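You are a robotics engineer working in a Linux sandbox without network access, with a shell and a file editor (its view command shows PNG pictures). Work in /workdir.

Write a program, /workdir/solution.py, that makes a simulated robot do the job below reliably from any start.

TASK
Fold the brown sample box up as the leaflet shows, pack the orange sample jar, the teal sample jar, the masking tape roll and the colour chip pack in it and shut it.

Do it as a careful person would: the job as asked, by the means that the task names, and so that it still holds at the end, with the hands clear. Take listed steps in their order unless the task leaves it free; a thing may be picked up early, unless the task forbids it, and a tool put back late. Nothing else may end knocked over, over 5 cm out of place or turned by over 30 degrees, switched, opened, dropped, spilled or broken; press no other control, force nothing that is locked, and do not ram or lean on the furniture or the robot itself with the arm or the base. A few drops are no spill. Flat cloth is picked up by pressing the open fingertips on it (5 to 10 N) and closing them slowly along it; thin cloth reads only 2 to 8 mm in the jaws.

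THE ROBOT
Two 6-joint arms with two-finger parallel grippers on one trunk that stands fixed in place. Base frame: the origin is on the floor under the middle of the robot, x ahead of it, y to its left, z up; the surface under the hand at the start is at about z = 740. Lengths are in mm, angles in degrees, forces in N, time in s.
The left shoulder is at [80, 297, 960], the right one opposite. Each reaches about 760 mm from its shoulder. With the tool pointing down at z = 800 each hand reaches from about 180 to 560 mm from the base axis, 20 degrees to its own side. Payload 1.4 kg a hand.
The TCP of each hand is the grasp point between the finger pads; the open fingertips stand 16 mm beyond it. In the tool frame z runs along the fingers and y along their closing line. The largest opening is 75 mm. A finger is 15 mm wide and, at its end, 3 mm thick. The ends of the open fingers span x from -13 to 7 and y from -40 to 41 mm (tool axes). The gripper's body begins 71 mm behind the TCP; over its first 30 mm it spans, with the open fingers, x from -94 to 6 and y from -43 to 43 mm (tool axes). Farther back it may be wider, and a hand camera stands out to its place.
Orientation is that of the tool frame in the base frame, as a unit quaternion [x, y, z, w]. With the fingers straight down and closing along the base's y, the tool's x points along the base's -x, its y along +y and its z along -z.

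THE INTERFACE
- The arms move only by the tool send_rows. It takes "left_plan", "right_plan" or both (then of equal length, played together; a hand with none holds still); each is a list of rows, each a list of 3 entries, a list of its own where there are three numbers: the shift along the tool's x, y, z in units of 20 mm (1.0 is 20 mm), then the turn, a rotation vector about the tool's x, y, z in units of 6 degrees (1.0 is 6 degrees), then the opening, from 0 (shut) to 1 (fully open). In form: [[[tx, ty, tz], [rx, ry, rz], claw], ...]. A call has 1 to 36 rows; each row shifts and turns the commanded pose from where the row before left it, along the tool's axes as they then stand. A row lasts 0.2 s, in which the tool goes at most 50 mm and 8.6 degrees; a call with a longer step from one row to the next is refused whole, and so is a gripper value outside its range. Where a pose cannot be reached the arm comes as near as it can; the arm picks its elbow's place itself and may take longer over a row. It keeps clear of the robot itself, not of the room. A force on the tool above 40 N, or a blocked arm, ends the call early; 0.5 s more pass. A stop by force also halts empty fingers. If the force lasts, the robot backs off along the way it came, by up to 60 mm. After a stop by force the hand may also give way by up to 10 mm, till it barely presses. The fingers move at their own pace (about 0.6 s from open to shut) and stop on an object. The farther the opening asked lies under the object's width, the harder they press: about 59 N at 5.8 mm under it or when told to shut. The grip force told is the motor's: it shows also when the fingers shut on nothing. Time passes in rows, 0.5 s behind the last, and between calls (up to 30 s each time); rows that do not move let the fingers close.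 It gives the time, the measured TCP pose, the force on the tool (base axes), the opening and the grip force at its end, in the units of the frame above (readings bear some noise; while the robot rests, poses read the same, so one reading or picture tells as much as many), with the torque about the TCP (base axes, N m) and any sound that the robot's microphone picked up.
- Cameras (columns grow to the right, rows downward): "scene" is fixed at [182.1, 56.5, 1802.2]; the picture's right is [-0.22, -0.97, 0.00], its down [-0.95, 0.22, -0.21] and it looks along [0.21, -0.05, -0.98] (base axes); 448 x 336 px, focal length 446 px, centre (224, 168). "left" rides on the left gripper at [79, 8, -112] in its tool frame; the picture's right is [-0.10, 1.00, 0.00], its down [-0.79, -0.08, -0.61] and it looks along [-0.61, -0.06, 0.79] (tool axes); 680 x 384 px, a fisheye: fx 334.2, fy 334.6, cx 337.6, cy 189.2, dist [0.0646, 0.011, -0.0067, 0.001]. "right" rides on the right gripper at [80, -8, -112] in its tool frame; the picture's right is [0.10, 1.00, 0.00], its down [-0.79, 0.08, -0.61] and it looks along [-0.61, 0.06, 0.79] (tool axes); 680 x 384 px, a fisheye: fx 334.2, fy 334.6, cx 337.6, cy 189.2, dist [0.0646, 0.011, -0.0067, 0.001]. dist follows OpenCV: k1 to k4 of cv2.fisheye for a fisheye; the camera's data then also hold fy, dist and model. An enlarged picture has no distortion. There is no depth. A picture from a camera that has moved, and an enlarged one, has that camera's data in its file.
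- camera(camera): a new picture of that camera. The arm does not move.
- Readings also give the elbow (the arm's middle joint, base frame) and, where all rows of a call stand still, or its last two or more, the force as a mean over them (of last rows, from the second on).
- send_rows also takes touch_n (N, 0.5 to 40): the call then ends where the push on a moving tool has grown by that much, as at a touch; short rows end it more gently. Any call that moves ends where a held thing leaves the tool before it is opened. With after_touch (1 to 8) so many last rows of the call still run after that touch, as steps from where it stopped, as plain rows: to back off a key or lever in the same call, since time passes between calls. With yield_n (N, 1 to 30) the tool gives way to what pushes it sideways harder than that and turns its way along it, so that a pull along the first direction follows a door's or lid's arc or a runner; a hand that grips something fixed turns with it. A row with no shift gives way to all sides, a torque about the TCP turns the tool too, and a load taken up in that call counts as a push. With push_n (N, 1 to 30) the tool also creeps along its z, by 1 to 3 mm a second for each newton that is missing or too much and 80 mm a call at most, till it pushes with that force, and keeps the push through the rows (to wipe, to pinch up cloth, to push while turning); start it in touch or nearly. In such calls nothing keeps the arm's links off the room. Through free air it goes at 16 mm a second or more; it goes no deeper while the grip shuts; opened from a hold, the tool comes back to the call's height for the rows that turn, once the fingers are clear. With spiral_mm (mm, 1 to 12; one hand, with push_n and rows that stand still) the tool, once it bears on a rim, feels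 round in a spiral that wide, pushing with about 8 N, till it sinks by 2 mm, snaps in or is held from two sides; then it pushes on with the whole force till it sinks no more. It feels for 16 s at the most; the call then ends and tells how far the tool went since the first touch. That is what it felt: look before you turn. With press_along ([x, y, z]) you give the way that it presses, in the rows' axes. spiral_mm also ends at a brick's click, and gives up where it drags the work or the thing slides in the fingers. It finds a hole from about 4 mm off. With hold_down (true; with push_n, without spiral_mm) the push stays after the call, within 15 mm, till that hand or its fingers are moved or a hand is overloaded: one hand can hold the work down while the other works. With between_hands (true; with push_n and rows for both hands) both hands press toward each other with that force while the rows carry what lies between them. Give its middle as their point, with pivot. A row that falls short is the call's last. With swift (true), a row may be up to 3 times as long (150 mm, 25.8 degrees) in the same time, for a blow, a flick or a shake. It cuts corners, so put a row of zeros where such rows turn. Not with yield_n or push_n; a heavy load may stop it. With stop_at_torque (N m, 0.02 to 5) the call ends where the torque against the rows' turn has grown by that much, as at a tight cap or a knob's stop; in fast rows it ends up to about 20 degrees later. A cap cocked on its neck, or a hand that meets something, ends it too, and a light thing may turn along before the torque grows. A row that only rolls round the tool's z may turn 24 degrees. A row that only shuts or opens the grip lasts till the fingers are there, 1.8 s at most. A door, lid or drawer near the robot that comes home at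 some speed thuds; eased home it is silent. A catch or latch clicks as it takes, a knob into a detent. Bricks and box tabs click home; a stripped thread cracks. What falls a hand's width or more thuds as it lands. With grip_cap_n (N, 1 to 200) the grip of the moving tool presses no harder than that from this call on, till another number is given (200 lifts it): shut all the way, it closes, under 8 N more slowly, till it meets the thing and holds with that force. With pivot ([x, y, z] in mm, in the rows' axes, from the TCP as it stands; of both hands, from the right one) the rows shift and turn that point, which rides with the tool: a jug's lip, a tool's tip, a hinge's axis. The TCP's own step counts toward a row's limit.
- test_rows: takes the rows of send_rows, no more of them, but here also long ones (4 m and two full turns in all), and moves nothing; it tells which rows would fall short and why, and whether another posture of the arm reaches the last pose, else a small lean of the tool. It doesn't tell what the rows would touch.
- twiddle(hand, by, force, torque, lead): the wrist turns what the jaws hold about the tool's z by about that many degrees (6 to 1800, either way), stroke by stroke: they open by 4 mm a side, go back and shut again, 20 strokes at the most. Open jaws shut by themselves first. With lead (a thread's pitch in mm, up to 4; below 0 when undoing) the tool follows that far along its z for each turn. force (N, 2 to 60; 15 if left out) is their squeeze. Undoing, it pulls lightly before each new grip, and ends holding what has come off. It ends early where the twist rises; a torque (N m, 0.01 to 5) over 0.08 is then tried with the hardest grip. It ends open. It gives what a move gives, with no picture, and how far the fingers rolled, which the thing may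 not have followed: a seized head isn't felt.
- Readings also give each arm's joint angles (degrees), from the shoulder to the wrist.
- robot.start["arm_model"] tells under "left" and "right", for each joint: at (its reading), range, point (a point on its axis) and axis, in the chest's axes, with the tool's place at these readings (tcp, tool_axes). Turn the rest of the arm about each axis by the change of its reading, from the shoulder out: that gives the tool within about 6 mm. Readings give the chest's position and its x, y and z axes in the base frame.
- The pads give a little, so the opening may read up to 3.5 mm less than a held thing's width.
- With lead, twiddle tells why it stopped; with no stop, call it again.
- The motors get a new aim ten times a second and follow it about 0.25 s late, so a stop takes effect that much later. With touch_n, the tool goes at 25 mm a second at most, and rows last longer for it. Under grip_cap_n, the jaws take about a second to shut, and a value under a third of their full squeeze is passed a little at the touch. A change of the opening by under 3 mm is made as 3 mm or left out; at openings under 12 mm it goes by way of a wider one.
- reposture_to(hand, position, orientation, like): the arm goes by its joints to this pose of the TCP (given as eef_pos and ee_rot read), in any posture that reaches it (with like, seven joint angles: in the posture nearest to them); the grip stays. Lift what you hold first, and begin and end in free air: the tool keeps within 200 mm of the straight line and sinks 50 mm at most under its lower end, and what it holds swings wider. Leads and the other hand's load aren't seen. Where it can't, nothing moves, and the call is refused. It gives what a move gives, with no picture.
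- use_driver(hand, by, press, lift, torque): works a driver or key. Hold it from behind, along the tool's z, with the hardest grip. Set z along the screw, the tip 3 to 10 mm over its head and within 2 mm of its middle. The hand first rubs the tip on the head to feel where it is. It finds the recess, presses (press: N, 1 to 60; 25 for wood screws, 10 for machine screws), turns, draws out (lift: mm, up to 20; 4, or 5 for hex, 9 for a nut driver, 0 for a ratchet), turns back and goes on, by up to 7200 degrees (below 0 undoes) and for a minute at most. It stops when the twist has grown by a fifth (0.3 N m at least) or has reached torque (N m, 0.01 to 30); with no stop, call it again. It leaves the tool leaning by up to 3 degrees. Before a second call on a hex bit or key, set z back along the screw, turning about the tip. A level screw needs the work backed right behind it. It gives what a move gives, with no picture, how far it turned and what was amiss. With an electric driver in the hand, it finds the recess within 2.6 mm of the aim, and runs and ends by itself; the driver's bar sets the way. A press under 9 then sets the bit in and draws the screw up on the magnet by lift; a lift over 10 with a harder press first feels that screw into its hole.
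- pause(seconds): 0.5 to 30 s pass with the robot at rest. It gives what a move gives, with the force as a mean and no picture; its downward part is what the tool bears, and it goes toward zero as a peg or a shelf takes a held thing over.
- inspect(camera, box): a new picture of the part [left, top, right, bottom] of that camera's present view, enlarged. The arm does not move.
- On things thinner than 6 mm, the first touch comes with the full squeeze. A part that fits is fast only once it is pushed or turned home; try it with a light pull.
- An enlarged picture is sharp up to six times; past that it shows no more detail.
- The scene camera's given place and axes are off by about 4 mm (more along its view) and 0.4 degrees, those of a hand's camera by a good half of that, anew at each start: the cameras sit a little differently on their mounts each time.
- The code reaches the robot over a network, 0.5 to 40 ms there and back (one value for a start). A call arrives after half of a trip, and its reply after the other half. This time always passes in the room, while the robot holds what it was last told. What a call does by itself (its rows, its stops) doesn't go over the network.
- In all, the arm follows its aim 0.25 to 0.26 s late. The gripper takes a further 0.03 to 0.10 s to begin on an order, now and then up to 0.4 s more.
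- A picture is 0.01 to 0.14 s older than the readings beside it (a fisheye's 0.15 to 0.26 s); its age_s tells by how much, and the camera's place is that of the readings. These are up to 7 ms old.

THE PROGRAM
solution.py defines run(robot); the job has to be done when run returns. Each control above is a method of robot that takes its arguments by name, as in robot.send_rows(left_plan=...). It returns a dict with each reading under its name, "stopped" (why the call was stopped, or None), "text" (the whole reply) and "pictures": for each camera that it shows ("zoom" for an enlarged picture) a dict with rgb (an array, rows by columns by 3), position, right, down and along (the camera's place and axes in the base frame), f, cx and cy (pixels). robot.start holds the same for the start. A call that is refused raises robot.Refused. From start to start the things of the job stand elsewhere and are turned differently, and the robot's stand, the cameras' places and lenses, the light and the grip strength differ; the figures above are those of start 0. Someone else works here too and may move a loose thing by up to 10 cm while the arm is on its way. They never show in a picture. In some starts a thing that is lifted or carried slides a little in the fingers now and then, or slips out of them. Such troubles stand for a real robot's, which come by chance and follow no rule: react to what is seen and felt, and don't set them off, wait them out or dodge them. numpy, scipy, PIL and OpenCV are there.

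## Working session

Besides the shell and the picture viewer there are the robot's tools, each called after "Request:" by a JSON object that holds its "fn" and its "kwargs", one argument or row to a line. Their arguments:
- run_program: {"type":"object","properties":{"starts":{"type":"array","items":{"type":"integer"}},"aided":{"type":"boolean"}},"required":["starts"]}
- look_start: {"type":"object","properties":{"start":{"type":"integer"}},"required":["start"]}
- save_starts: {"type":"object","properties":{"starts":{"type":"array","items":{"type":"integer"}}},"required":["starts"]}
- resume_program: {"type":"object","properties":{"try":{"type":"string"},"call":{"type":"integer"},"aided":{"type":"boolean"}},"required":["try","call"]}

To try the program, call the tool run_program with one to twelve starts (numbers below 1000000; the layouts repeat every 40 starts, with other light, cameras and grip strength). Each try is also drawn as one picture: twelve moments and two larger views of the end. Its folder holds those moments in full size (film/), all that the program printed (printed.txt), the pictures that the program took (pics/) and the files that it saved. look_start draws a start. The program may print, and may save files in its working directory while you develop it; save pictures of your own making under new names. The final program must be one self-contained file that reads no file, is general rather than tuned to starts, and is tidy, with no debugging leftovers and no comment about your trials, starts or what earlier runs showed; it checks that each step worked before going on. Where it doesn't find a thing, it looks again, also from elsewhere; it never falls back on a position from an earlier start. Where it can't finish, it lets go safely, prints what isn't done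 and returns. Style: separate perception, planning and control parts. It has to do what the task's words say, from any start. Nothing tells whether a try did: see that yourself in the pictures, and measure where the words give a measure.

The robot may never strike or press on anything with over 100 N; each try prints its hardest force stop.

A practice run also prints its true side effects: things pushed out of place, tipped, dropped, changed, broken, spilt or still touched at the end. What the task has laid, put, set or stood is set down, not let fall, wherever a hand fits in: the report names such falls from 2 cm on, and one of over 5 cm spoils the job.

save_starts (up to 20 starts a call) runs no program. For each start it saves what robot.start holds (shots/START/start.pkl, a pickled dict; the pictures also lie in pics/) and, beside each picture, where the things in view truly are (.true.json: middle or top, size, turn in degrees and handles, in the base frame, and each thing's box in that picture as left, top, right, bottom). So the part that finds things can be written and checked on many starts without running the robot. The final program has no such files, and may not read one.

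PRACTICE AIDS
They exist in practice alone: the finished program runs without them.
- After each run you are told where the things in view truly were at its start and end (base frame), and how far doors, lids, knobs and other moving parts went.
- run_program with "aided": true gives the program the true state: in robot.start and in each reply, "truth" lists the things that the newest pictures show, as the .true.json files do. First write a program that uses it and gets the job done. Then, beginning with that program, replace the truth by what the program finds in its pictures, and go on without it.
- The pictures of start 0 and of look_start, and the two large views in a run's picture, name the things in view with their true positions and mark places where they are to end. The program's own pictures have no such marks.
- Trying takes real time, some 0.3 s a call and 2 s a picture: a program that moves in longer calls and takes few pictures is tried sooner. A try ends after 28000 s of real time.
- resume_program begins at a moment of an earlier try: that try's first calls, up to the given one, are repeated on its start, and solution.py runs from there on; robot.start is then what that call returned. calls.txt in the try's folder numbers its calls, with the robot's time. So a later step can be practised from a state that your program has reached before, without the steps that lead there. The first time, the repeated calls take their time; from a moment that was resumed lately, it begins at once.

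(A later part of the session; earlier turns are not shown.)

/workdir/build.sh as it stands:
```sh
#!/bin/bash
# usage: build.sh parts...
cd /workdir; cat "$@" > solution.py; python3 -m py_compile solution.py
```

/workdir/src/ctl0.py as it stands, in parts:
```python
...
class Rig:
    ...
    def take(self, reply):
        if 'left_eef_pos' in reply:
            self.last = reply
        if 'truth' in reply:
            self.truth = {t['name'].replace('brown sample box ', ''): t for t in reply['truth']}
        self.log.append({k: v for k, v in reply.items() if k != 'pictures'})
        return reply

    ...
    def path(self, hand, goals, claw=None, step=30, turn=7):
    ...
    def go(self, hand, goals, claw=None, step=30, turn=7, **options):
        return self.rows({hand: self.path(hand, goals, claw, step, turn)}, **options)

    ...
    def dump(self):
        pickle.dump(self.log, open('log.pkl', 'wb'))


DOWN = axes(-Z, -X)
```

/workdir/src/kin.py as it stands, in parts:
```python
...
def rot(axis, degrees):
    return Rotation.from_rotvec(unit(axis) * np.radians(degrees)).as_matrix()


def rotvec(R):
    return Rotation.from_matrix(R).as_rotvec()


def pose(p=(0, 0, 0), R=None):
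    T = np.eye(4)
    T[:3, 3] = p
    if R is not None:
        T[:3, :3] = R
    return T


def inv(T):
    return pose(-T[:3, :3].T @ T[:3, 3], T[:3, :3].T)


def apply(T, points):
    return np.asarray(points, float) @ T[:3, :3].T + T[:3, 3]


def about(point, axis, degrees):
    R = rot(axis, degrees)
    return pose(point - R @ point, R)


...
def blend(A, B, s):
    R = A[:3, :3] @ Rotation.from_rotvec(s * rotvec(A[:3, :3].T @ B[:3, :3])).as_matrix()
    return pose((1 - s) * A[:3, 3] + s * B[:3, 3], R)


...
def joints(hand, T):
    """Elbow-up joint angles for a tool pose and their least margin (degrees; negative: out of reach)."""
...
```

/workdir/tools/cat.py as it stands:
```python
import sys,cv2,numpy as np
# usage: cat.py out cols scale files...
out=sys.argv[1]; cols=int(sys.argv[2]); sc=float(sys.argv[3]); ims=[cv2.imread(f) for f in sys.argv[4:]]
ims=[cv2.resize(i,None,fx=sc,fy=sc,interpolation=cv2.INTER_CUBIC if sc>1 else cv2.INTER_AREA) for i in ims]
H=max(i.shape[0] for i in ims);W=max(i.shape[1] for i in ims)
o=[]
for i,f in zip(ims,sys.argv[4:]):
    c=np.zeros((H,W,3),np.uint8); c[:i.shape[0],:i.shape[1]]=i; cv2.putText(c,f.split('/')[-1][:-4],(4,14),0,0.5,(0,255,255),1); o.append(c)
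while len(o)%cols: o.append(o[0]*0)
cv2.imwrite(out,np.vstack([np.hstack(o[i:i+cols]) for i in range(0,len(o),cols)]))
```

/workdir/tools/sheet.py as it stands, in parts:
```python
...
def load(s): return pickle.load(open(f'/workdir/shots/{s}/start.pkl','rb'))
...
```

View /workdir/tmp/a.png

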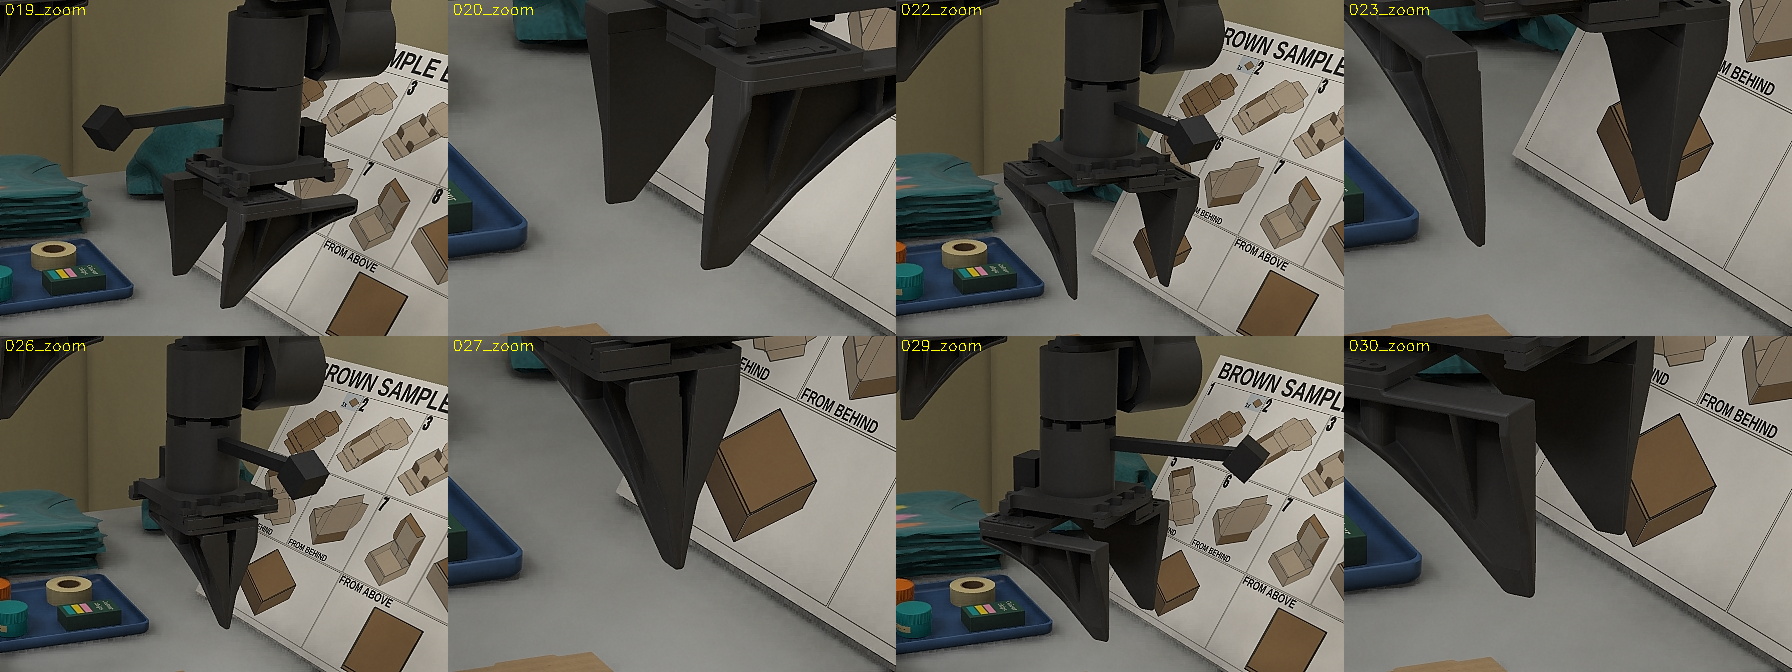

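```bash
cd /workdir
cat > exp/e2.py <<'E'

def proj(cam, P):
    d=np.asarray(P,float)-cam['position']; z=d@cam['along']
    return np.array([cam['cx']+cam['f']*(d@cam['right'])/z, cam['cy']+cam['f']*(d@cam['down'])/z])

def run(robot):
    g = Rig(robot)
    sc = robot.start['pictures']['scene']
    b=g.truth['brown sample box']; B=pose(b['centre'],rot(Z,b['yaw']-180))
    g.go('right',[pose([120,-560,1000],rot(Z,-70)@DOWN)])
    for u,v in ((-70,110),(70,110),(-70,-80),(70,-80),(-70,-260),(70,-260)):
        c=proj(sc,apply(B,[u,v,0]))
        g.take(robot.inspect(camera='scene',box=[c[0]-40,c[1]-30,c[0]+40,c[1]+30]))
    rng=np.random.default_rng(1)
    for hand,n in (('right',22),('left',10)):
        k=0
        while k<n:
            tilt=rng.uniform(0,50); az=rng.uniform(-180,180); yaw=rng.uniform(-100,100)
            R=rot([np.cos(np.radians(az)),np.sin(np.radians(az)),0],tilt)@rot(Z,yaw)@DOWN
            look=R@np.array([-0.35,0,0.93])
            if look[2]>-0.6: continue
            tgt=apply(B,[rng.uniform(-80,80),rng.uniform(-100,150),0])
            cam=tgt-look*rng.uniform(230,330)
            T=pose(cam-R@np.array([80,0,-112]),R)
            if T[2,3]<800 or joints(hand,T)[1]<5 or T[0,3]>520: continue
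            p=[blend(g.aim[hand],T,s) for s in np.linspace(0,1,20)]
            if min(joints(hand,t)[1] for t in p)<1 or min(apply(t,[-94,y,-71])[2] for t in p for y in (-80,80))<780: continue
            g.go(hand,[T,T,T]); g.take(robot.camera(camera=hand)); k+=1
        if hand=='right':
            g.go(hand,[pose([300,-300,950],DOWN),pose([120,-560,1000],rot(Z,-70)@DOWN)])
            g.go('left',[pose([330,100,950],DOWN)])
    g.dump()
E
python3 - <<'E'
import re
s=open('/workdir/src/ctl0.py').read()
s=s.replace("self.log.append({k: v for k, v in reply.items() if k != 'pictures'})","self.log.append(dict(reply, aim={h: T.copy() for h, T in getattr(self, 'aim', {}).items()}, state={k: v for k, v in self.last.items() if k != 'pictures'}))")
open('/workdir/src/ctl0.py','w').write(s)
E
./build.sh src/kin.py src/ctl0.py exp/e2.py
```

```text
(no output)
```

Request:
{"fn": "run_program", "kwargs": {
  "starts": [15,2],
  "aided": true
}}

```text
start 15: the program ran to its end; ended at 131 s after 73 calls; force stops 0; side effects: none; picture: runs/006_start15/film.png
truly, at the start (base frame, mm): brown sample box middle [446.0, -169.0, 741.0], turned 173.0 degrees; orange sample jar middle [469.0, 157.0, 759.0], turned -99.0 degrees; brown sample box inside top [446.0, -171.0, 743.0], turned 173.0 degrees; teal sample jar middle [457.0, 82.0, 759.0], turned -99.0 degrees; masking tape roll middle [557.0, 141.0, 753.0], turned 171.0 degrees; colour chip pack middle [545.0, 66.0, 753.0], turned -99.0 degrees; brown sample box right side middle [329.0, -156.0, 741.0], turned to -0.0 degrees (shut 90.0, open 0.0); brown sample box right front ear middle [341.0, -44.0, 742.0], turned to -0.0 degrees (shut 90.0, open 0.0); brown sample box right back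 ear middle [316.0, -268.0, 741.0], turned to 0.0 degrees (shut 90.0, open 0.0); brown sample box front wall middle [459.0, -57.0, 741.0], turned to -0.0 degrees (shut 90.0, open 0.0); folded teal t-shirt middle [514.0, 378.0, 792.0], turned -90.0 degrees; brown sample box wall top middle [462.0, -27.0, 741.0], turned to 0.0 degrees (shut 90.0, open 0.0); brown sample box inner wall middle [465.0, 2.0, 741.0], turned to 0.0 degrees (shut 90.0, open 0.0); folded teal t-shirt middle [527.0, 377.0, 771.0], turned -89.0 degrees; folded teal t-shirt middle [518.0, 380.0, 750.0], turned -91.0 degrees; brown sample box back wall middle [433.0, -282.0, 742.0], turned to 0.0 degrees (shut 90.0, open 0.0)
truly, at the end (base frame, mm): brown sample box middle [446.0, -169.0, 741.0], turned 173.0 degrees; orange sample jar middle [469.0, 157.0, 759.0], turned -99.0 degrees; brown sample box inside top [446.0, -171.0, 743.0], turned 173.0 degrees; teal sample jar middle [457.0, 82.0, 759.0], turned -99.0 degrees; masking tape roll middle [557.0, 141.0, 753.0], turned 171.0 degrees; colour chip pack middle [545.0, 66.0, 753.0], turned -99.0 degrees; brown sample box front wall middle [459.0, -57.0, 741.0], turned to -0.0 degrees (shut 90.0, open 0.0); brown sample box right front ear middle [341.0, -44.0, 742.0], turned to -0.0 degrees (shut 90.0, open 0.0); brown sample box wall top middle [462.0, -27.0, 741.0], turned to 0.0 degrees (shut 90.0, open 0.0); brown sample box right side middle [329.0, -156.0, 741.0], turned to -0.0 degrees (shut 90.0, open 0.0); brown sample box inner wall middle [465.0, 2.0, 741.0], turned to 0.0 degrees (shut 90.0, open 0.0); brown sample box left front ear middle [576.0, -71.0, 742.0], turned to -0.0 degrees (shut 90.0, open 0.0); brown sample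 box left side middle [563.0, -183.0, 741.0], turned to -0.0 degrees (shut 90.0, open 0.0); brown sample box back wall middle [433.0, -282.0, 742.0], turned to 0.0 degrees (shut 90.0, open 0.0); brown sample box right back ear middle [316.0, -268.0, 741.0], turned to 0.0 degrees (shut 90.0, open 0.0); picking tray middle [510.0, 112.0, 747.0], turned -99.0 degrees
truly, parts that move: brown sample box right side turns from 90 (shut) to 0 (open) degrees: -0 at the start, -0 to -0 on the way, -0 at the end; brown sample box right front ear turns from 90 (shut) to 0 (open) degrees: -0 at the start, -0 to -0 on the way, -0 at the end; brown sample box right back ear turns from 90 (shut) to 0 (open) degrees: 0 at the start, 0 to 0 on the way, 0 at the end; brown sample box front wall turns from 90 (shut) to 0 (open) degrees: -0 at the start, -0 to -0 on the way, -0 at the end; brown sample box wall top turns from 90 (shut) to 0 (open) degrees: 0 at the start, 0 to 0 on the way, 0 at the end; brown sample box inner wall turns from 90 (shut) to 0 (open) degrees: 0 at the start, 0 to 0 on the way, 0 at the end; brown sample box back wall turns from 90 (shut) to 0 (open) degrees: 0 at the start, 0 to 0 on the way, 0 at the end; brown sample box right lid wing turns from 90 (shut) to 0 (open) degrees: 0 at the start, 0 to 0 on the way, 0 at the end

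start 2: the program ran to its end; ended at 121 s after 73 calls; force stops 0; side effects: none; picture: runs/006_start2/film.png
truly, at the start (base frame, mm): brown sample box middle [454.0, -108.0, 741.0], turned 174.0 degrees; orange sample jar middle [427.0, 251.0, 759.0], turned -94.0 degrees; brown sample box inside top [453.0, -110.0, 743.0], turned 174.0 degrees; teal sample jar middle [422.0, 175.0, 759.0], turned -94.0 degrees; masking tape roll middle [517.0, 242.0, 753.0], turned 176.0 degrees; colour chip pack middle [512.0, 167.0, 753.0], turned -94.0 degrees; brown sample box right side middle [336.0, -95.0, 741.0], turned to 0.0 degrees (shut 90.0, open 0.0); brown sample box right front ear middle [348.0, 16.0, 741.0], turned to -0.0 degrees (shut 90.0, open 0.0); brown sample box right back ear middle [324.0, -207.0, 741.0], turned to 0.0 degrees (shut 90.0, open 0.0); picking tray middle [473.0, 209.0, 747.0], turned -94.0 degrees; brown sample box front wall middle [466.0, 5.0, 741.0], turned to -0.0 degrees (shut 90.0, open 0.0); brown sample box wall top middle [469.0, 34.0, 741.0], turned to -0.0 degrees (shut 90.0, open 0.0); brown sample box inner wall middle [472.0, 64.0, 741.0], turned to -0.0 degrees (shut 90.0, open 0.0); brown sample box back wall middle [442.0, -221.0, 741.0], turned to -0.0 degrees (shut 90.0, open 0.0); brown sample box right lid wing middle [323.0, -320.0, 741.0], turned to 0.0 degrees (shut 90.0, open 0.0); folded teal t-shirt middle [514.0, 478.0, 792.0], turned -90.0 degrees
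truly, at the end (base frame, mm): brown sample box middle [454.0, -108.0, 741.0], turned 174.0 degrees; orange sample jar middle [427.0, 251.0, 759.0], turned -94.0 degrees; brown sample box inside top [453.0, -110.0, 743.0], turned 174.0 degrees; teal sample jar middle [422.0, 175.0, 759.0], turned -94.0 degrees; masking tape roll middle [517.0, 242.0, 753.0], turned 176.0 degrees; colour chip pack middle [512.0, 167.0, 753.0], turned -94.0 degrees; brown sample box front wall middle [466.0, 5.0, 741.0], turned to -0.0 degrees (shut 90.0, open 0.0); brown sample box wall top middle [469.0, 34.0, 741.0], turned to -0.0 degrees (shut 90.0, open 0.0); brown sample box inner wall middle [472.0, 64.0, 741.0], turned to -0.0 degrees (shut 90.0, open 0.0); brown sample box left front ear middle [583.0, -9.0, 741.0], turned to -0.0 degrees (shut 90.0, open 0.0); brown sample box left side middle [571.0, -121.0, 741.0], turned to 0.0 degrees (shut 90.0, open 0.0); brown sample box right front ear middle [348.0, 16.0, 741.0], turned to -0.0 degrees (shut 90.0, open 0.0); brown sample box right side middle [336.0, -95.0, 741.0], turned to 0.0 degrees (shut 90.0, open 0.0); brown sample box back wall middle [442.0, -221.0, 741.0], turned to -0.0 degrees (shut 90.0, open 0.0); brown sample box left back ear middle [559.0, -232.0, 741.0], turned to 0.0 degrees (shut 90.0, open 0.0); picking tray middle [473.0, 209.0, 747.0], turned -94.0 degrees
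truly, parts that move: brown sample box right side turns from 90 (shut) to 0 (open) degrees: 0 at the start, 0 to 0 on the way, 0 at the end; brown sample box right front ear turns from 90 (shut) to 0 (open) degrees: -0 at the start, -0 to -0 on the way, -0 at the end; brown sample box right back ear turns from 90 (shut) to 0 (open) degrees: 0 at the start, 0 to 0 on the way, 0 at the end; brown sample box front wall turns from 90 (shut) to 0 (open) degrees: -0 at the start, -0 to -0 on the way, -0 at the end; brown sample box wall top turns from 90 (shut) to 0 (open) degrees: -0 at the start, -0 to -0 on the way, -0 at the end; brown sample box inner wall turns from 90 (shut) to 0 (open) degrees: -0 at the start, -0 to -0 on the way, -0 at the end; brown sample box back wall turns from 90 (shut) to 0 (open) degrees: -0 at the start, -0 to -0 on the way, -0 at the end; brown sample box right lid wing turns from 90 (shut) to 0 (open) degrees: 0 at the start, 0 to 0 on the way, 0 at the end
```

```bash
cd /workdir; cat > tools/rect.py <<'E'
import sys;sys.path.insert(0,'/workdir/src')
from kin import *
import pickle
L=pickle.load(open('/workdir/runs/006_start15/log.pkl','rb'))
b=[t for t in L[0]['truth'] if t['name']=='brown sample box'][0]
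B=pose(b['centre'],rot(Z,b['yaw']-180)); B[2,3]=742.8
S=3
uu,vv=np.meshgrid(np.arange(170,-170,-1/S),np.arange(220,-380,-1/S),indexing='ij')
P=apply(B,np.stack([uu,vv,0*uu],-1))
acc=np.zeros(uu.shape+(3,));w=np.zeros(uu.shape)
for r in L:
    if 'zoom' in r.get('pictures',{}):
        c=r['pictures']['zoom'];d=P-c['position'];z=d@c['along']
        x=c['cx']+c['f']*(d@c['right'])/z-0.5;y=c['cy']+c['f']*(d@c['down'])/z-0.5
        im=cv2.remap(c['rgb'],x.astype('f'),y.astype('f'),cv2.INTER_CUBIC)
        m=np.clip(np.minimum(np.minimum(x,446-x),np.minimum(y,334-y)),0,20)
        acc+=im*m[...,None];w+=m
im=(acc/np.maximum(w,1e-6)[...,None]).astype(np.uint8)[:,:,::-1].copy()
cv2.imwrite('/workdir/tmp/ortho.png',im)
for v in range(200,-380,-20):
    x=int((220-v)*S);cv2.line(im,(x,0),(x,12),(0,255,255));cv2.putText(im,str(v),(x-15,26),0,0.45,(0,255,255))
for u in range(160,-170,-20):
    y=int((170-u)*S);cv2.line(im,(0,y),(12,y),(0,255,255));cv2.putText(im,str(u),(14,y+5),0,0.45,(0,255,255))
cv2.imwrite('/workdir/tmp/a.png',im)
E
python3 tools/rect.py; python3 tools/cat.py tmp/b.png 4 0.65 $(ls runs/006_start15/pics/*right.png | sed -n 2,13p)
```

```text
(no output)
```

View /workdir/tmp/a.png

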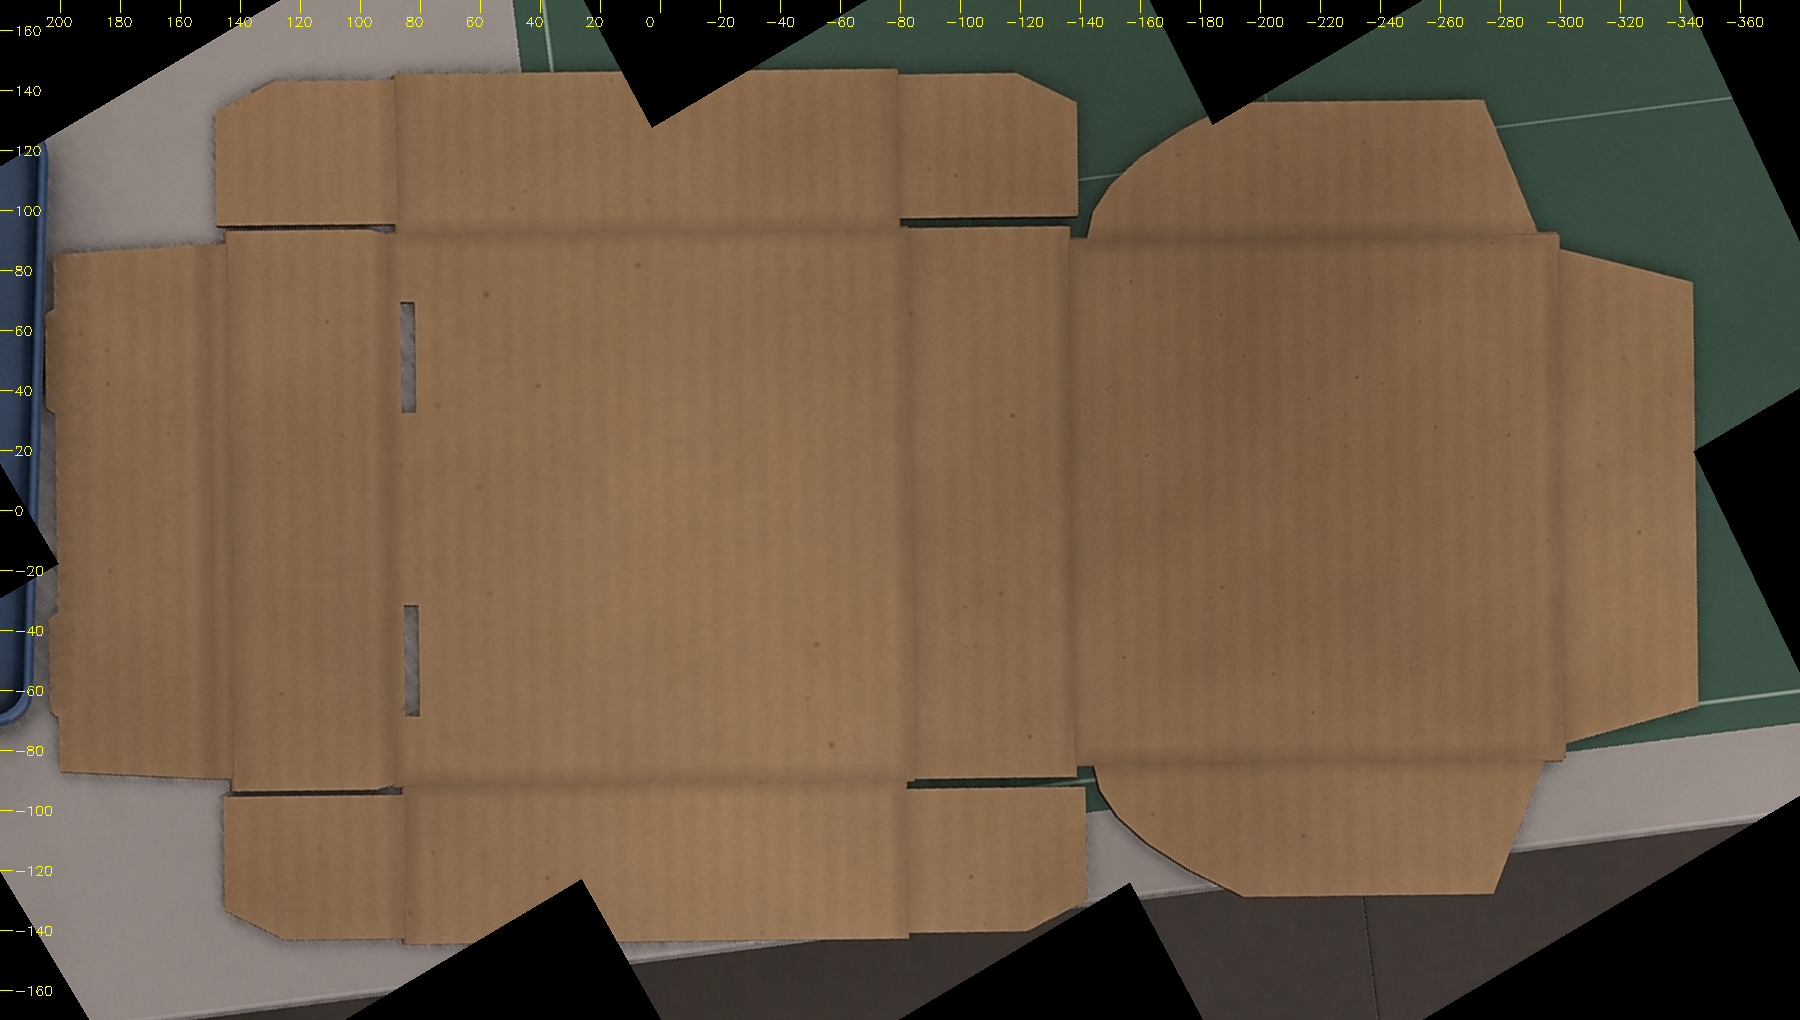

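View /workdir/tmp/b.png

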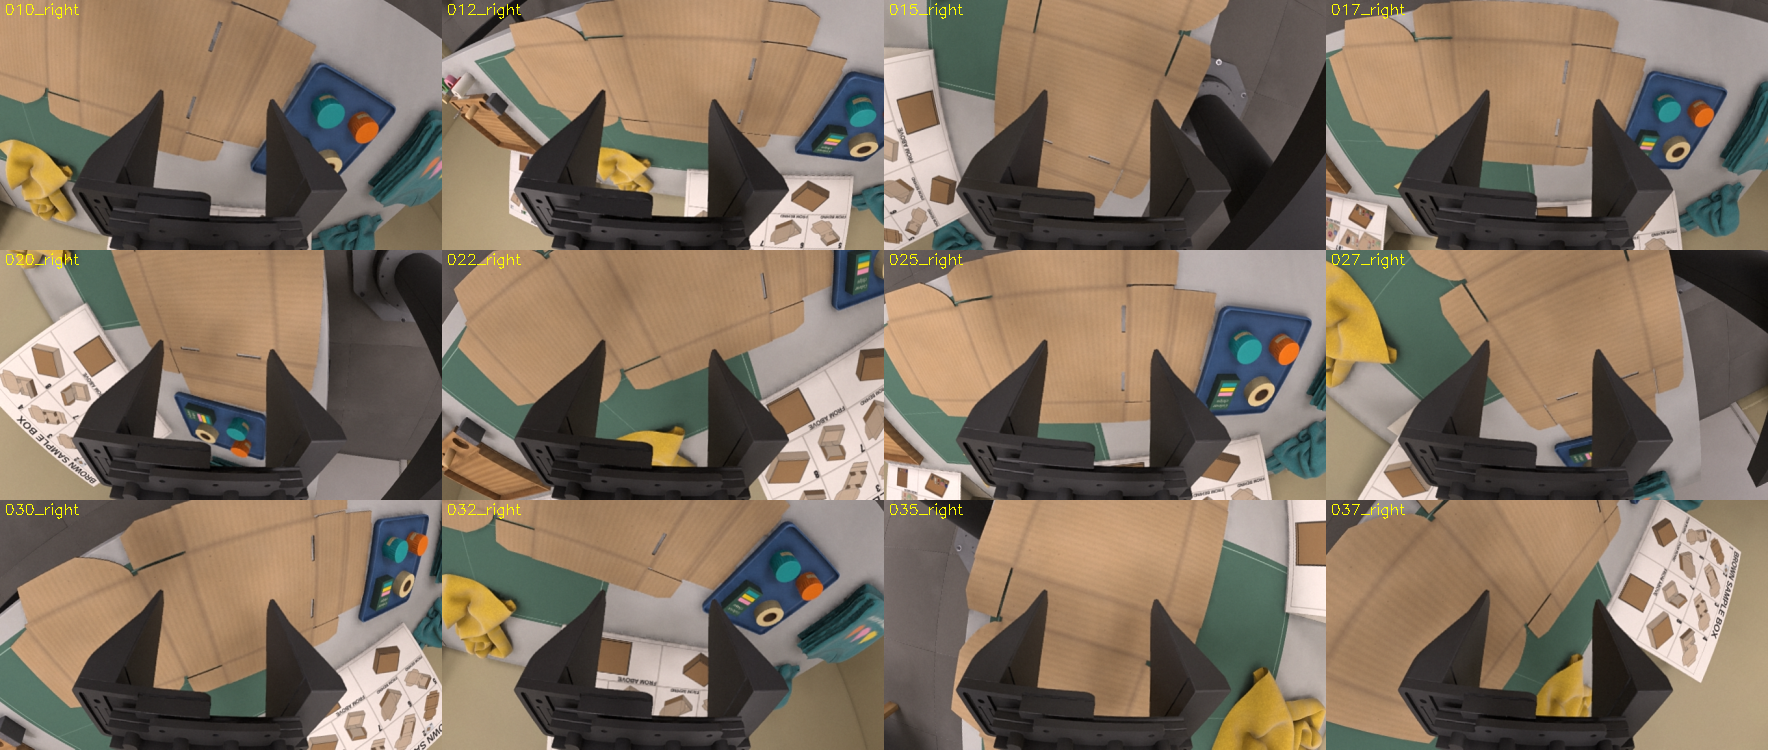

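```bash
cd /workdir; cat > src/model.py <<'E'


TABLE = 740.0
CARD = 3.0


def mirrored(half):
    return half + [(-u, v) for u, v in half[::-1]]


def build_panels():
    """name -> (parent, point on the crease, crease axis, outline) in the flat blank's frame."""
    panels = {
        'base': (None, None, None, mirrored([(91.5, -86.6), (91.5, 86.6)])),
        'front': ('base', (0, 86.6), X, mirrored([(91.5, 86.6), (93.3, 93), (93.3, 139.6)])),
        'top': ('front', (0, 139.6), X, mirrored([(89.3, 139.6), (89.0, 146.4)])),
        'inner': ('top', (0, 146.4), X, mirrored([(89.0, 146.4), (86.2, 198.2)])),
        'back': ('base', (0, -86.6), -X, mirrored([(91.8, -139.3), (91.8, -86.6)])),
        'lid': ('back', (0, -139.3), -X, mirrored([(88, -302.5), (88, -139.3)])),
        'flap': ('lid', (0, -302.5), -X, mirrored([(70.8, -348.2), (82.5, -302.5)])),
    }
    wing = [(87.1, -296.3), (132.2, -279.3), (132.2, -197), (124, -179.7), (114.8, -164.3), (105.8, -154.5),
            (96.7, -148.3), (87.1, -146.7)]
    ear = [(95.2, 83.3), (143.3, 83.3), (143.3, 123.5), (133.4, 143.6), (95.2, 143.6)]
    for name, s in (('far', 1), ('near', -1)):
        side = [(91.5, -84), (145, -84), (145, 84), (91.5, 84)]
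        panels[name] = ('base', (91.5 * s, 0), -s * Y, [(s * u, v) for u, v in side][::s])
        panels[name + ' wing'] = ('lid', (87.1 * s, 0), -s * Y, [(s * u, v) for u, v in wing][::s])
        for end, t in (('front', 1), ('back', -1)):
            panels[f'{name} {end} ear'] = (name, (0, 83.3 * t), t * X, [(s * u, t * v) for u, v in ear][::s * t])
    return panels


PANELS = build_panels()


def panel_poses(B, angles):
    """Pose of each panel (flat frame, z = 0 in the middle of the card) for a box pose and crease angles."""
    poses = {}
    for name, (parent, point, axis, _) in PANELS.items():
        poses[name] = B if parent is None else poses[parent] @ about(np.array([*point, 0.0]), axis, angles.get(name, 0))
    return poses


def box_pose(x, y, turn):
    return pose([x, y, TABLE + CARD / 2], rot(Z, turn))


class View:
    """A picture with its camera."""

    def __init__(self, picture):
        self.rgb = picture['rgb']
        self.T = pose(picture['position'], Rotation.from_matrix(
            np.column_stack([picture['right'], picture['down'], picture['along']])).as_matrix())
        self.f = np.array([picture['f'], picture.get('fy', picture['f'])])
        self.c = np.array([picture['cx'], picture['cy']]) - 0.5
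        self.dist = picture.get('dist') if picture.get('model') == 'fisheye' else None

    def project(self, points, T=None):
        p = apply(inv(self.T if T is None else T), points)
        if self.dist is None:
            return p[..., :2] / np.maximum(p[..., 2:], 1e-3) * self.f + self.c
        r = np.maximum(np.hypot(p[..., 0], p[..., 1]), 1e-9)
        t = np.minimum(np.arctan2(r, p[..., 2]), 1.6)
        k, t2 = self.dist, t * t
        scale = t * (1 + t2 * (k[0] + t2 * (k[1] + t2 * (k[2] + t2 * k[3])))) / r
        return p[..., :2] * scale[..., None] * self.f + self.c

    def rays(self, pixels):
        m = (np.asarray(pixels, float) - self.c) / self.f
        if self.dist is None:
            d = np.concatenate([m, np.ones_like(m[..., :1])], -1)
        else:
            r = np.maximum(np.hypot(m[..., 0], m[..., 1]), 1e-9)
            k, t = self.dist, r
            for _ in range(8):
                t2 = t * t
                t = r / (1 + t2 * (k[0] + t2 * (k[1] + t2 * (k[2] + t2 * k[3]))))
            d = np.concatenate([m * (np.sin(t) / r)[..., None], np.cos(t)[..., None]], -1)
        return d / np.linalg.norm(d, axis=-1, keepdims=True) @ self.T[:3, :3].T

    def on_plane(self, pixels, z):
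        d = self.rays(pixels)
        return self.T[:3, 3] + d * ((z - self.T[2, 3]) / d[..., 2:])
E
cat > tools/dev.py <<'E'
import pickle,sys,glob
exec(open('/workdir/src/kin.py').read()); exec(open('/workdir/src/model.py').read())
np.set_printoptions(precision=2,suppress=True,linewidth=200)
from scipy.optimize import least_squares
from scipy import ndimage
def load(run): return pickle.load(open(glob.glob(f'/workdir/runs/{run}*')[0]+'/log.pkl','rb'))
def tcp(st,h): return pose(st[h+'_eef_pos'],Rotation.from_quat(st[h+'_ee_rot']).as_matrix())
def trueB(r):
    b=[t for t in r['truth'] if t['name']=='brown sample box'][0]
    return box_pose(b['centre'][0],b['centre'][1],b['yaw']-180)
def draw(view,B,angles,T=None,im=None,col=(0,255,0)):
    im=view.rgb[:,:,::-1].copy() if im is None else im
    for n,P in panel_poses(B,angles).items():
        o=np.array(PANELS[n][3]);o=np.c_[o,np.full(len(o),1.5)]
        pts=np.concatenate([np.linspace(a,b,8) for a,b in zip(o,np.roll(o,-1,0))])
        px=view.project(apply(P,pts),T)
        cv2.polylines(im,[np.clip(px*16,-1e6,1e6).astype(np.int32)],True,col,1,cv2.LINE_AA,4)
    return im
def grid(ims,cols,out='/workdir/tmp/a.png',sc=1):
    ims=[cv2.resize(i,None,fx=sc,fy=sc,interpolation=cv2.INTER_AREA if sc<1 else cv2.INTER_CUBIC) for i in ims]
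    H=max(i.shape[0] for i in ims);W=max(i.shape[1] for i in ims)
    o=[cv2.copyMakeBorder(i,0,H-i.shape[0],0,W-i.shape[1],0) for i in ims]
    while len(o)%cols:o.append(o[0]*0)
    cv2.imwrite(out,np.vstack([np.hstack(o[i:i+cols]) for i in range(0,len(o),cols)]))
E
cat > tools/cal1.py <<'E'
exec(open('/workdir/tools/dev.py').read())
half=[(86.2,198.2),(89.3,141),(93.3,141),(95.2,143.6),(133.4,143.6),(143.3,123.5),(143.3,84),(145,84),(145,-84),(143.3,-84),(143.3,-123.5),(133.4,-143.6),(95.2,-143.6),(88,-146.7),(96.7,-148.3),(105.8,-154.5),(114.8,-164.3),(124,-179.7),(132.2,-197),(132.2,-279.3),(88,-296.3),(88,-303.5),(82.5,-303.5),(70.8,-348.2)]
o=np.array(mirrored(half))
pts=[];nrm=[]
for a,b in zip(o,np.roll(o,-1,0)):
    L=np.linalg.norm(b-a)
    if L<12: continue
    n=int(L/5);t=(b-a)/L
    for s in (np.arange(n)+.5)/n: pts.append(a+(b-a)*s);nrm.append([-t[1],t[0]])
pts=np.c_[np.array(pts),np.full(len(pts),1.5)];nrm=np.c_[np.array(nrm),np.zeros(len(pts))]
def cardness(rgb):
    l=np.log(cv2.GaussianBlur(rgb.astype('f'),(0,0),0.6)+4)
    a=l[...,0]-l[...,1];b=l[...,1]-l[...,2]
    m=(a>0.12)&(a<0.4)&(b>0.15)&(b<0.45)&(l[...,0]>4.5)
    a0,b0=np.median(a[m]),np.median(b[m])
    return np.exp(-((a-a0)**2+(b-b0)**2)/(2*0.12**2)), l.mean(-1)
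def fit(view,B):
    c,lum=cardness(view.rgb);H,W=c.shape
    P=apply(B,pts);N=nrm@B[:3,:3].T
    low=pts.copy();low[:,2]=-1.5;low=apply(B,low)
    facing=((view.T[:3,3]-P)*N).sum(1)>0
    P[facing]=low[facing]
    cb=cv2.GaussianBlur(c,(0,0),3)
    px=view.project(P);n=view.project(P+N)-px;n/=np.linalg.norm(n,axis=1,keepdims=True)
    def S(im,p): return ndimage.map_coordinates(im,[p[...,1],p[...,0]],order=1,cval=np.nan)
    best=(-1,)
    for rx in np.arange(-7,7.1,1):
      for ry in np.arange(-7,7.1,1):
        for rz in (-4,-2,0,2,4):
          T=view.T@pose(R=Rotation.from_rotvec(np.radians([rx,ry,rz])).as_matrix());p=view.project(P,T)
          s=np.nansum(S(cb,p-5*n)-S(cb,p+5*n))
          if s>best[0]:best=(s,T)
    T=best[1]
    for rad in (14,10,6,4,3):
        px=view.project(P,T);t=view.project(P+np.cross(Z,N),T)-px;t/=np.linalg.norm(t,axis=1,keepdims=True);n2=np.c_[-t[:,1],t[:,0]];n=n2*np.sign((n2*n).sum(1))[:,None]
        s=np.arange(-rad-3,rad+3.1,0.5);q=px[:,None]+s[None,:,None]*n[:,None]
        pr=S(c,q);g=pr[:,:-4]-pr[:,4:];g=np.nan_to_num(g);k=g.argmax(1)
        ok=(g.max(1)>0.35)&(k>0)&(k<g.shape[1]-1);k=np.clip(k,1,g.shape[1]-2);i=np.arange(len(k))
        off=s[k+2]+0.5*0.5*(g[i,k-1]-g[i,k+1])/np.minimum(g[i,k-1]-2*g[i,k]+g[i,k+1],-1e-6)
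        tgt=px+off[:,None]*n
        ok&=np.nan_to_num(S(lum,tgt+3*n))>4.2
        def res(x): return ((view.project(P[ok],T@pose(x[:3],Rotation.from_rotvec(x[3:]/300).as_matrix()))-tgt[ok])*n[ok]).sum(1)
        r=least_squares(res,np.zeros(6),loss='cauchy',f_scale=max(0.4,rad/6));x=r.x
        T=T@pose(x[:3],Rotation.from_rotvec(x[3:]/300).as_matrix())
    cov=np.linalg.inv(r.jac.T@r.jac+1e-6*np.eye(6))*0.25
    return T,ok.sum(),np.median(abs(r.fun)),np.sqrt(np.diag(cov)).max()
if __name__=='__main__':
  out={}
  for run in sys.argv[1:]:
    L=load(run);B=trueB(L[0]);ims=[];out=[]
    for r in L[1:]:
        for h in ('left','right'):
            if h in r.get('pictures',{}):
                v=View(r['pictures'][h]);T,n,e,sd=fit(v,B);A=tcp(r['state'],h);M=inv(A)@v.T;At=T@inv(M)
                D=inv(A)@At
                print(h,n,'%.2f %.1f'%(e,sd),'q',np.array(r['state'][h+'_joint angles'])[[0,1,3,4,5,6]].round(0),'dp',(At[:3,3]-A[:3,3]).round(1),'dr tool',np.degrees(rotvec(D[:3,:3])).round(1))
                ims.append(draw(v,B,{},T,draw(v,B,{},col=(0,0,255))));out.append((h,r['state'],r['aim'][h],v.T,T,n,e,sd))
    grid(ims[:6]+ims[-3:],3,sc=0.8);pickle.dump(out,open(f'/workdir/tmp/cal_{run}.pkl','wb'))
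E
python3 tools/cal1.py 006_start2 006_start15
```

```text
right 220 0.15 0.4 q [ 43.  20. 101.  57. 112.  62.] dp [ 1.8 -4.2  1. ] dr tool [ 1.3 -1.7 -1.6]
right 109 0.10 1.1 q [ 30.  22.  98.  52. 103. -64.] dp [-0.1  2.9  2.9] dr tool [ 1.   1.9 -1.5]
right 217 0.16 0.4 q [35. 36. 71. 73. 89. 43.] dp [ 3.3 -4.   0.1] dr tool [ 2.1 -1.3 -2.1]
right 121 0.11 1.1 q [ 43.  12. 118.  27. 108. -28.] dp [-0.3 -3.2 -0. ] dr tool [ 1.7  1.5 -1.6]
right 160 0.14 0.5 q [12. 32. 86. 54. 86. 48.] dp [ 1.5 -2.6  0.6] dr tool [ 1.5 -1.  -2.1]
right 174 0.15 0.3 q [34. 39. 74. 66. 89. 49.] dp [ 1.7 -1.7 -0.8] dr tool [ 1.6 -1.4 -1.8]
right 146 0.14 0.7 q [ 19.  40.  74.  63.  91. -33.] dp [1.1 2.  1.9] dr tool [ 1.4  1.2 -1.3]
right 194 0.18 0.3 q [  9.  19. 114.  40.  75.  35.] dp [-1.6 -3.  -1.5] dr tool [ 1.7 -0.5 -2.2]
right 129 0.21 2.7 q [31. 44. 60. 60. 92. 16.] dp [ 2.4 -0.3  0.5] dr tool [ 1.9 -0.3 -1.3]
right 94 0.17 1.5 q [-6. 41. 97. 48. 57. 76.] dp [-3.  0. -3.] dr tool [ 0.9 -1.  -1.9]
right 107 0.13 0.8 q [-17.  23. 125.  15.  46.  32.] dp [ 0.5  2.4 -2. ] dr tool [ 1.2  0.1 -0.7]
right 165 0.17 0.7 q [18. 35. 70. 66. 84. 71.] dp [ 2.5 -1.1  2.1] dr tool [ 0.  -1.3 -2.1]
right 98 0.14 2.4 q [-14.  39.  93.  43.  54.  46.] dp [ 0.9  0.  -2.2] dr tool [ 1.4 -0.6 -0.8]
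right 212 0.12 0.2 q [ 14.   1. 129.  31.  79.  22.] dp [ 0.  -3.  -0.5] dr tool [ 1.5 -0.2 -1.5]
right 166 0.12 0.5 q [ -8.  32.  97.  64.  54. -34.] dp [ 3.5  0.3 -1.2] dr tool [ 1.5  0.5 -1.6]
right 106 0.15 0.8 q [ 55.  37.  94.  48. 117. -35.] dp [ 1.7 -0.8  0. ] dr tool [ 1.8  1.6 -1.6]
right 113 0.12 1.9 q [ 27. -12. 162.  -3.  99.  96.] dp [-3.6 -4.8 -2. ] dr tool [ 0.4 -1.2 -2.5]
right 122 0.12 1.1 q [ 20.  38.  76.  47.  68. -67.] dp [ 1.  -0.9  1.4] dr tool [ 0.8  1.6 -1. ]
right 117 0.15 1.1 q [15. 33. 91. 52. 88. 96.] dp [-1.2 -2.  -0.3] dr tool [-0.5 -1.4 -2.4]
right 123 0.11 0.6 q [14. 50. 64. 58. 83. 22.] dp [ 2.4 -0.1  0.5] dr tool [ 1.9 -0.4 -1.2]
right 44 0.19 8.1 q [  6.  38. 114.   0.  56.  98.] dp [ 0.9  2.5 -5.3] dr tool [ 2.4 -1.7 -0.5]
right 117 0.15 0.6 q [ 22.  44.  74.  58.  85. 104.] dp [ 1.9 -2.6 -0.2] dr tool [-0.  -1.3 -1.6]
left 101 0.16 1.5 q [  9.  31. 103.  23.  55.  81.] dp [-0.6  2.9 -1.1] dr tool [-1.8 -0.7 -2.3]
left 150 0.16 0.9 q [ 66.  48.  64.  58. 120. 105.] dp [ 4.9  8.1 -7.7] dr tool [-2.1 -1.2  0.1]
left 188 0.16 0.3 q [ 29.  46.  66.  66.  63. -70.] dp [2.7 9.5 0.1] dr tool [ 1.9  0.8 -2.9]
left 139 0.14 1.4 q [ 50.  46.  62.  68. 107.  92.] dp [ 4.3 10.7 -3.8] dr tool [-2.5 -0.7 -0.6]
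left 144 0.12 0.6 q [40. 40. 85. 31. 89. 46.] dp [ 0.8 11.1 -6.7] dr tool [-2.5  1.3 -1.5]
left 165 0.13 1.1 q [39. 33. 81. 51. 84. 69.] dp [ 1.5  7.9 -4.2] dr tool [-2.4  0.  -1.3]
left 146 0.12 1.9 q [28. 33. 78. 52. 84. 35.] dp [0.2 6.7 0.3] dr tool [-1.9  2.1 -2.3]
left 120 0.12 0.8 q [ 47.  42.  74.  50. 103. -31.] dp [ 3.1 13.2 -2. ] dr tool [ 1.5  2.6 -1.3]
left 137 0.15 1.1 q [ 55.  47.  66.  61. 106.  97.] dp [ 5.1 11.8 -6. ] dr tool [-2.9 -1.1 -0.5]
left 111 0.17 1.1 q [ 39.  55.  50.  59. 106.  68.] dp [-0.  10.1 -4.3] dr tool [-2.5  0.4 -1. ]
right 123 0.09 1.0 q [30. 49. 59. 73. 89. 23.] dp [ 1.  -4.9  3.5] dr tool [1.2 1.3 0.2]
right 216 0.13 0.4 q [ 36.  12. 112.  52. 111.  54.] dp [-1.6 -4.7  1. ] dr tool [ 2.   0.7 -1.1]
right 104 0.15 1.1 q [ 22.  14. 110.  48. 102. -72.] dp [-2.9 -5.   3. ] dr tool [-1.8  0.9 -0.5]
right 238 0.13 0.4 q [28. 27. 85. 68. 88. 36.] dp [ 0.2 -5.4  3.6] dr tool [ 1.8  1.2 -0.2]
right 109 0.13 1.1 q [ 35.   3. 129.  24. 105. -35.] dp [ -2.6 -10.2  -1.5] dr tool [-1.   2.2 -0.6]
right 155 0.14 0.6 q [ 4. 29. 91. 53. 85. 39.] dp [-0.4  0.9  3.6] dr tool [ 1.3  1.4 -0.2]
right 188 0.16 0.3 q [28. 31. 88. 60. 89. 43.] dp [ 0.7 -2.8  3.4] dr tool [ 1.6  1.1 -0.3]
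right 139 0.14 0.9 q [ 12.  33.  84.  60.  91. -40.] dp [-3.1 -3.   4.2] dr tool [-1.5  1.6  0.1]
right 177 0.17 0.3 q [ -2.  17. 116.  43.  73.  24.] dp [-1.8  1.1  4. ] dr tool [0.8 1.8 0.1]
right 127 0.15 1.5 q [24. 34. 76. 53. 90. 10.] dp [-2.2 -5.1  1.3] dr tool [0.6 1.7 0.1]
right 99 0.16 1.9 q [-15.  41.  93.  56.  58.  65.] dp [3.6 2.1 5.3] dr tool [1.1 1.1 0.2]
right 128 0.11 0.6 q [-28.  27. 117.  29.  43.  18.] dp [0.7 5.1 2.9] dr tool [-0.2  1.5  1.9]
right 172 0.13 0.6 q [10. 29. 79. 64. 83. 63.] dp [ 1.5 -0.6  3.9] dr tool [ 1.5  0.8 -0. ]
right 115 0.10 1.9 q [ 34.  53.  51.  82.  97. -16.] dp [ 1.9 -7.1  5.1] dr tool [-0.4  2.2 -0. ]
right 107 0.08 1.6 q [-23.  45.  86.  52.  54.  34.] dp [4.1 5.  3.5] dr tool [0.8 1.5 1.5]
right 206 0.11 0.3 q [  1.  -2. 131.  34.  75.  10.] dp [-3.9 -0.3  1.6] dr tool [0.1 1.8 0.7]
right 146 0.11 0.5 q [-17.  34.  94.  71.  57. -44.] dp [0.9 0.4 5.9] dr tool [-1.5  0.7  0.5]
right 106 0.13 0.9 q [ 51.  27. 111.  40. 117. -39.] dp [  1.5 -11.6   2.8] dr tool [-1.3  2.1 -1.2]
right 111 0.09 2.0 q [  9. -22. 167.  -0.  90.  82.] dp [-1.3  0.8 -3.4] dr tool [ 2.   0.  -0.7]
right 103 0.10 1.1 q [ 12.  34.  83.  48.  66. -75.] dp [ -1.5 -10.4  -0.3] dr tool [-1.6  0.4  1.3]
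right 127 0.15 0.9 q [ 6. 28. 97. 50. 86. 87.] dp [1.6 1.1 1.1] dr tool [ 1.9 -0.1 -0.6]
right 110 0.10 1.4 q [ 33.  53.  58.  68. 103. -14.] dp [ 0.  -7.7  3.4] dr tool [-0.2  2.4 -0.2]
left 100 0.12 1.5 q [ 18.  32. 103.  16.  58.  90.] dp [-0.7 -2.2 -2.5] dr tool [-0.4 -1.   2.9]
left 184 0.14 0.3 q [ 35.  55.  53.  68.  62. -63.] dp [ 0.3  1.3 -4.1] dr tool [-0.2  0.6  1.7]
left 154 0.09 1.0 q [46. 48. 72. 35. 91. 50.] dp [ 1.2 -0.6 -4.9] dr tool [-0.7 -0.3  2.4]
left 157 0.11 1.1 q [45. 42. 68. 56. 86. 75.] dp [-1.4 -1.2 -5.5] dr tool [-0.4 -1.1  2.7]
left 152 0.14 1.8 q [35. 42. 66. 56. 86. 41.] dp [ 2.1 -1.  -4.5] dr tool [-0.6 -0.4  2.1]
left 136 0.11 0.8 q [ 53.  54.  51.  62. 104. -26.] dp [-0.1  0.1 -4.5] dr tool [-0.5  0.2  1.8]
left 111 0.10 1.6 q [ 52.  58.  46.  74. 107. 110.] dp [ 1.   2.3 -6.3] dr tool [ 0.2 -1.2  2.4]
left 89 0.14 1.4 q [ 54.  33. 105.  14. 120. 108.] dp [ 1.2  4.5 -7.2] dr tool [ 0.2 -0.7  2.7]
left 256 0.26 0.4 q [ 28.  44.  58.  76.  67. -58.] dp [ 0.4 -1.2 -1.4] dr tool [-0.5  0.3  2. ]
left 147 0.12 0.7 q [ 52.  39.  90.  22. 110.  65.] dp [ 1.7  0.4 -3.9] dr tool [ 0.1 -0.6  2.8]
```

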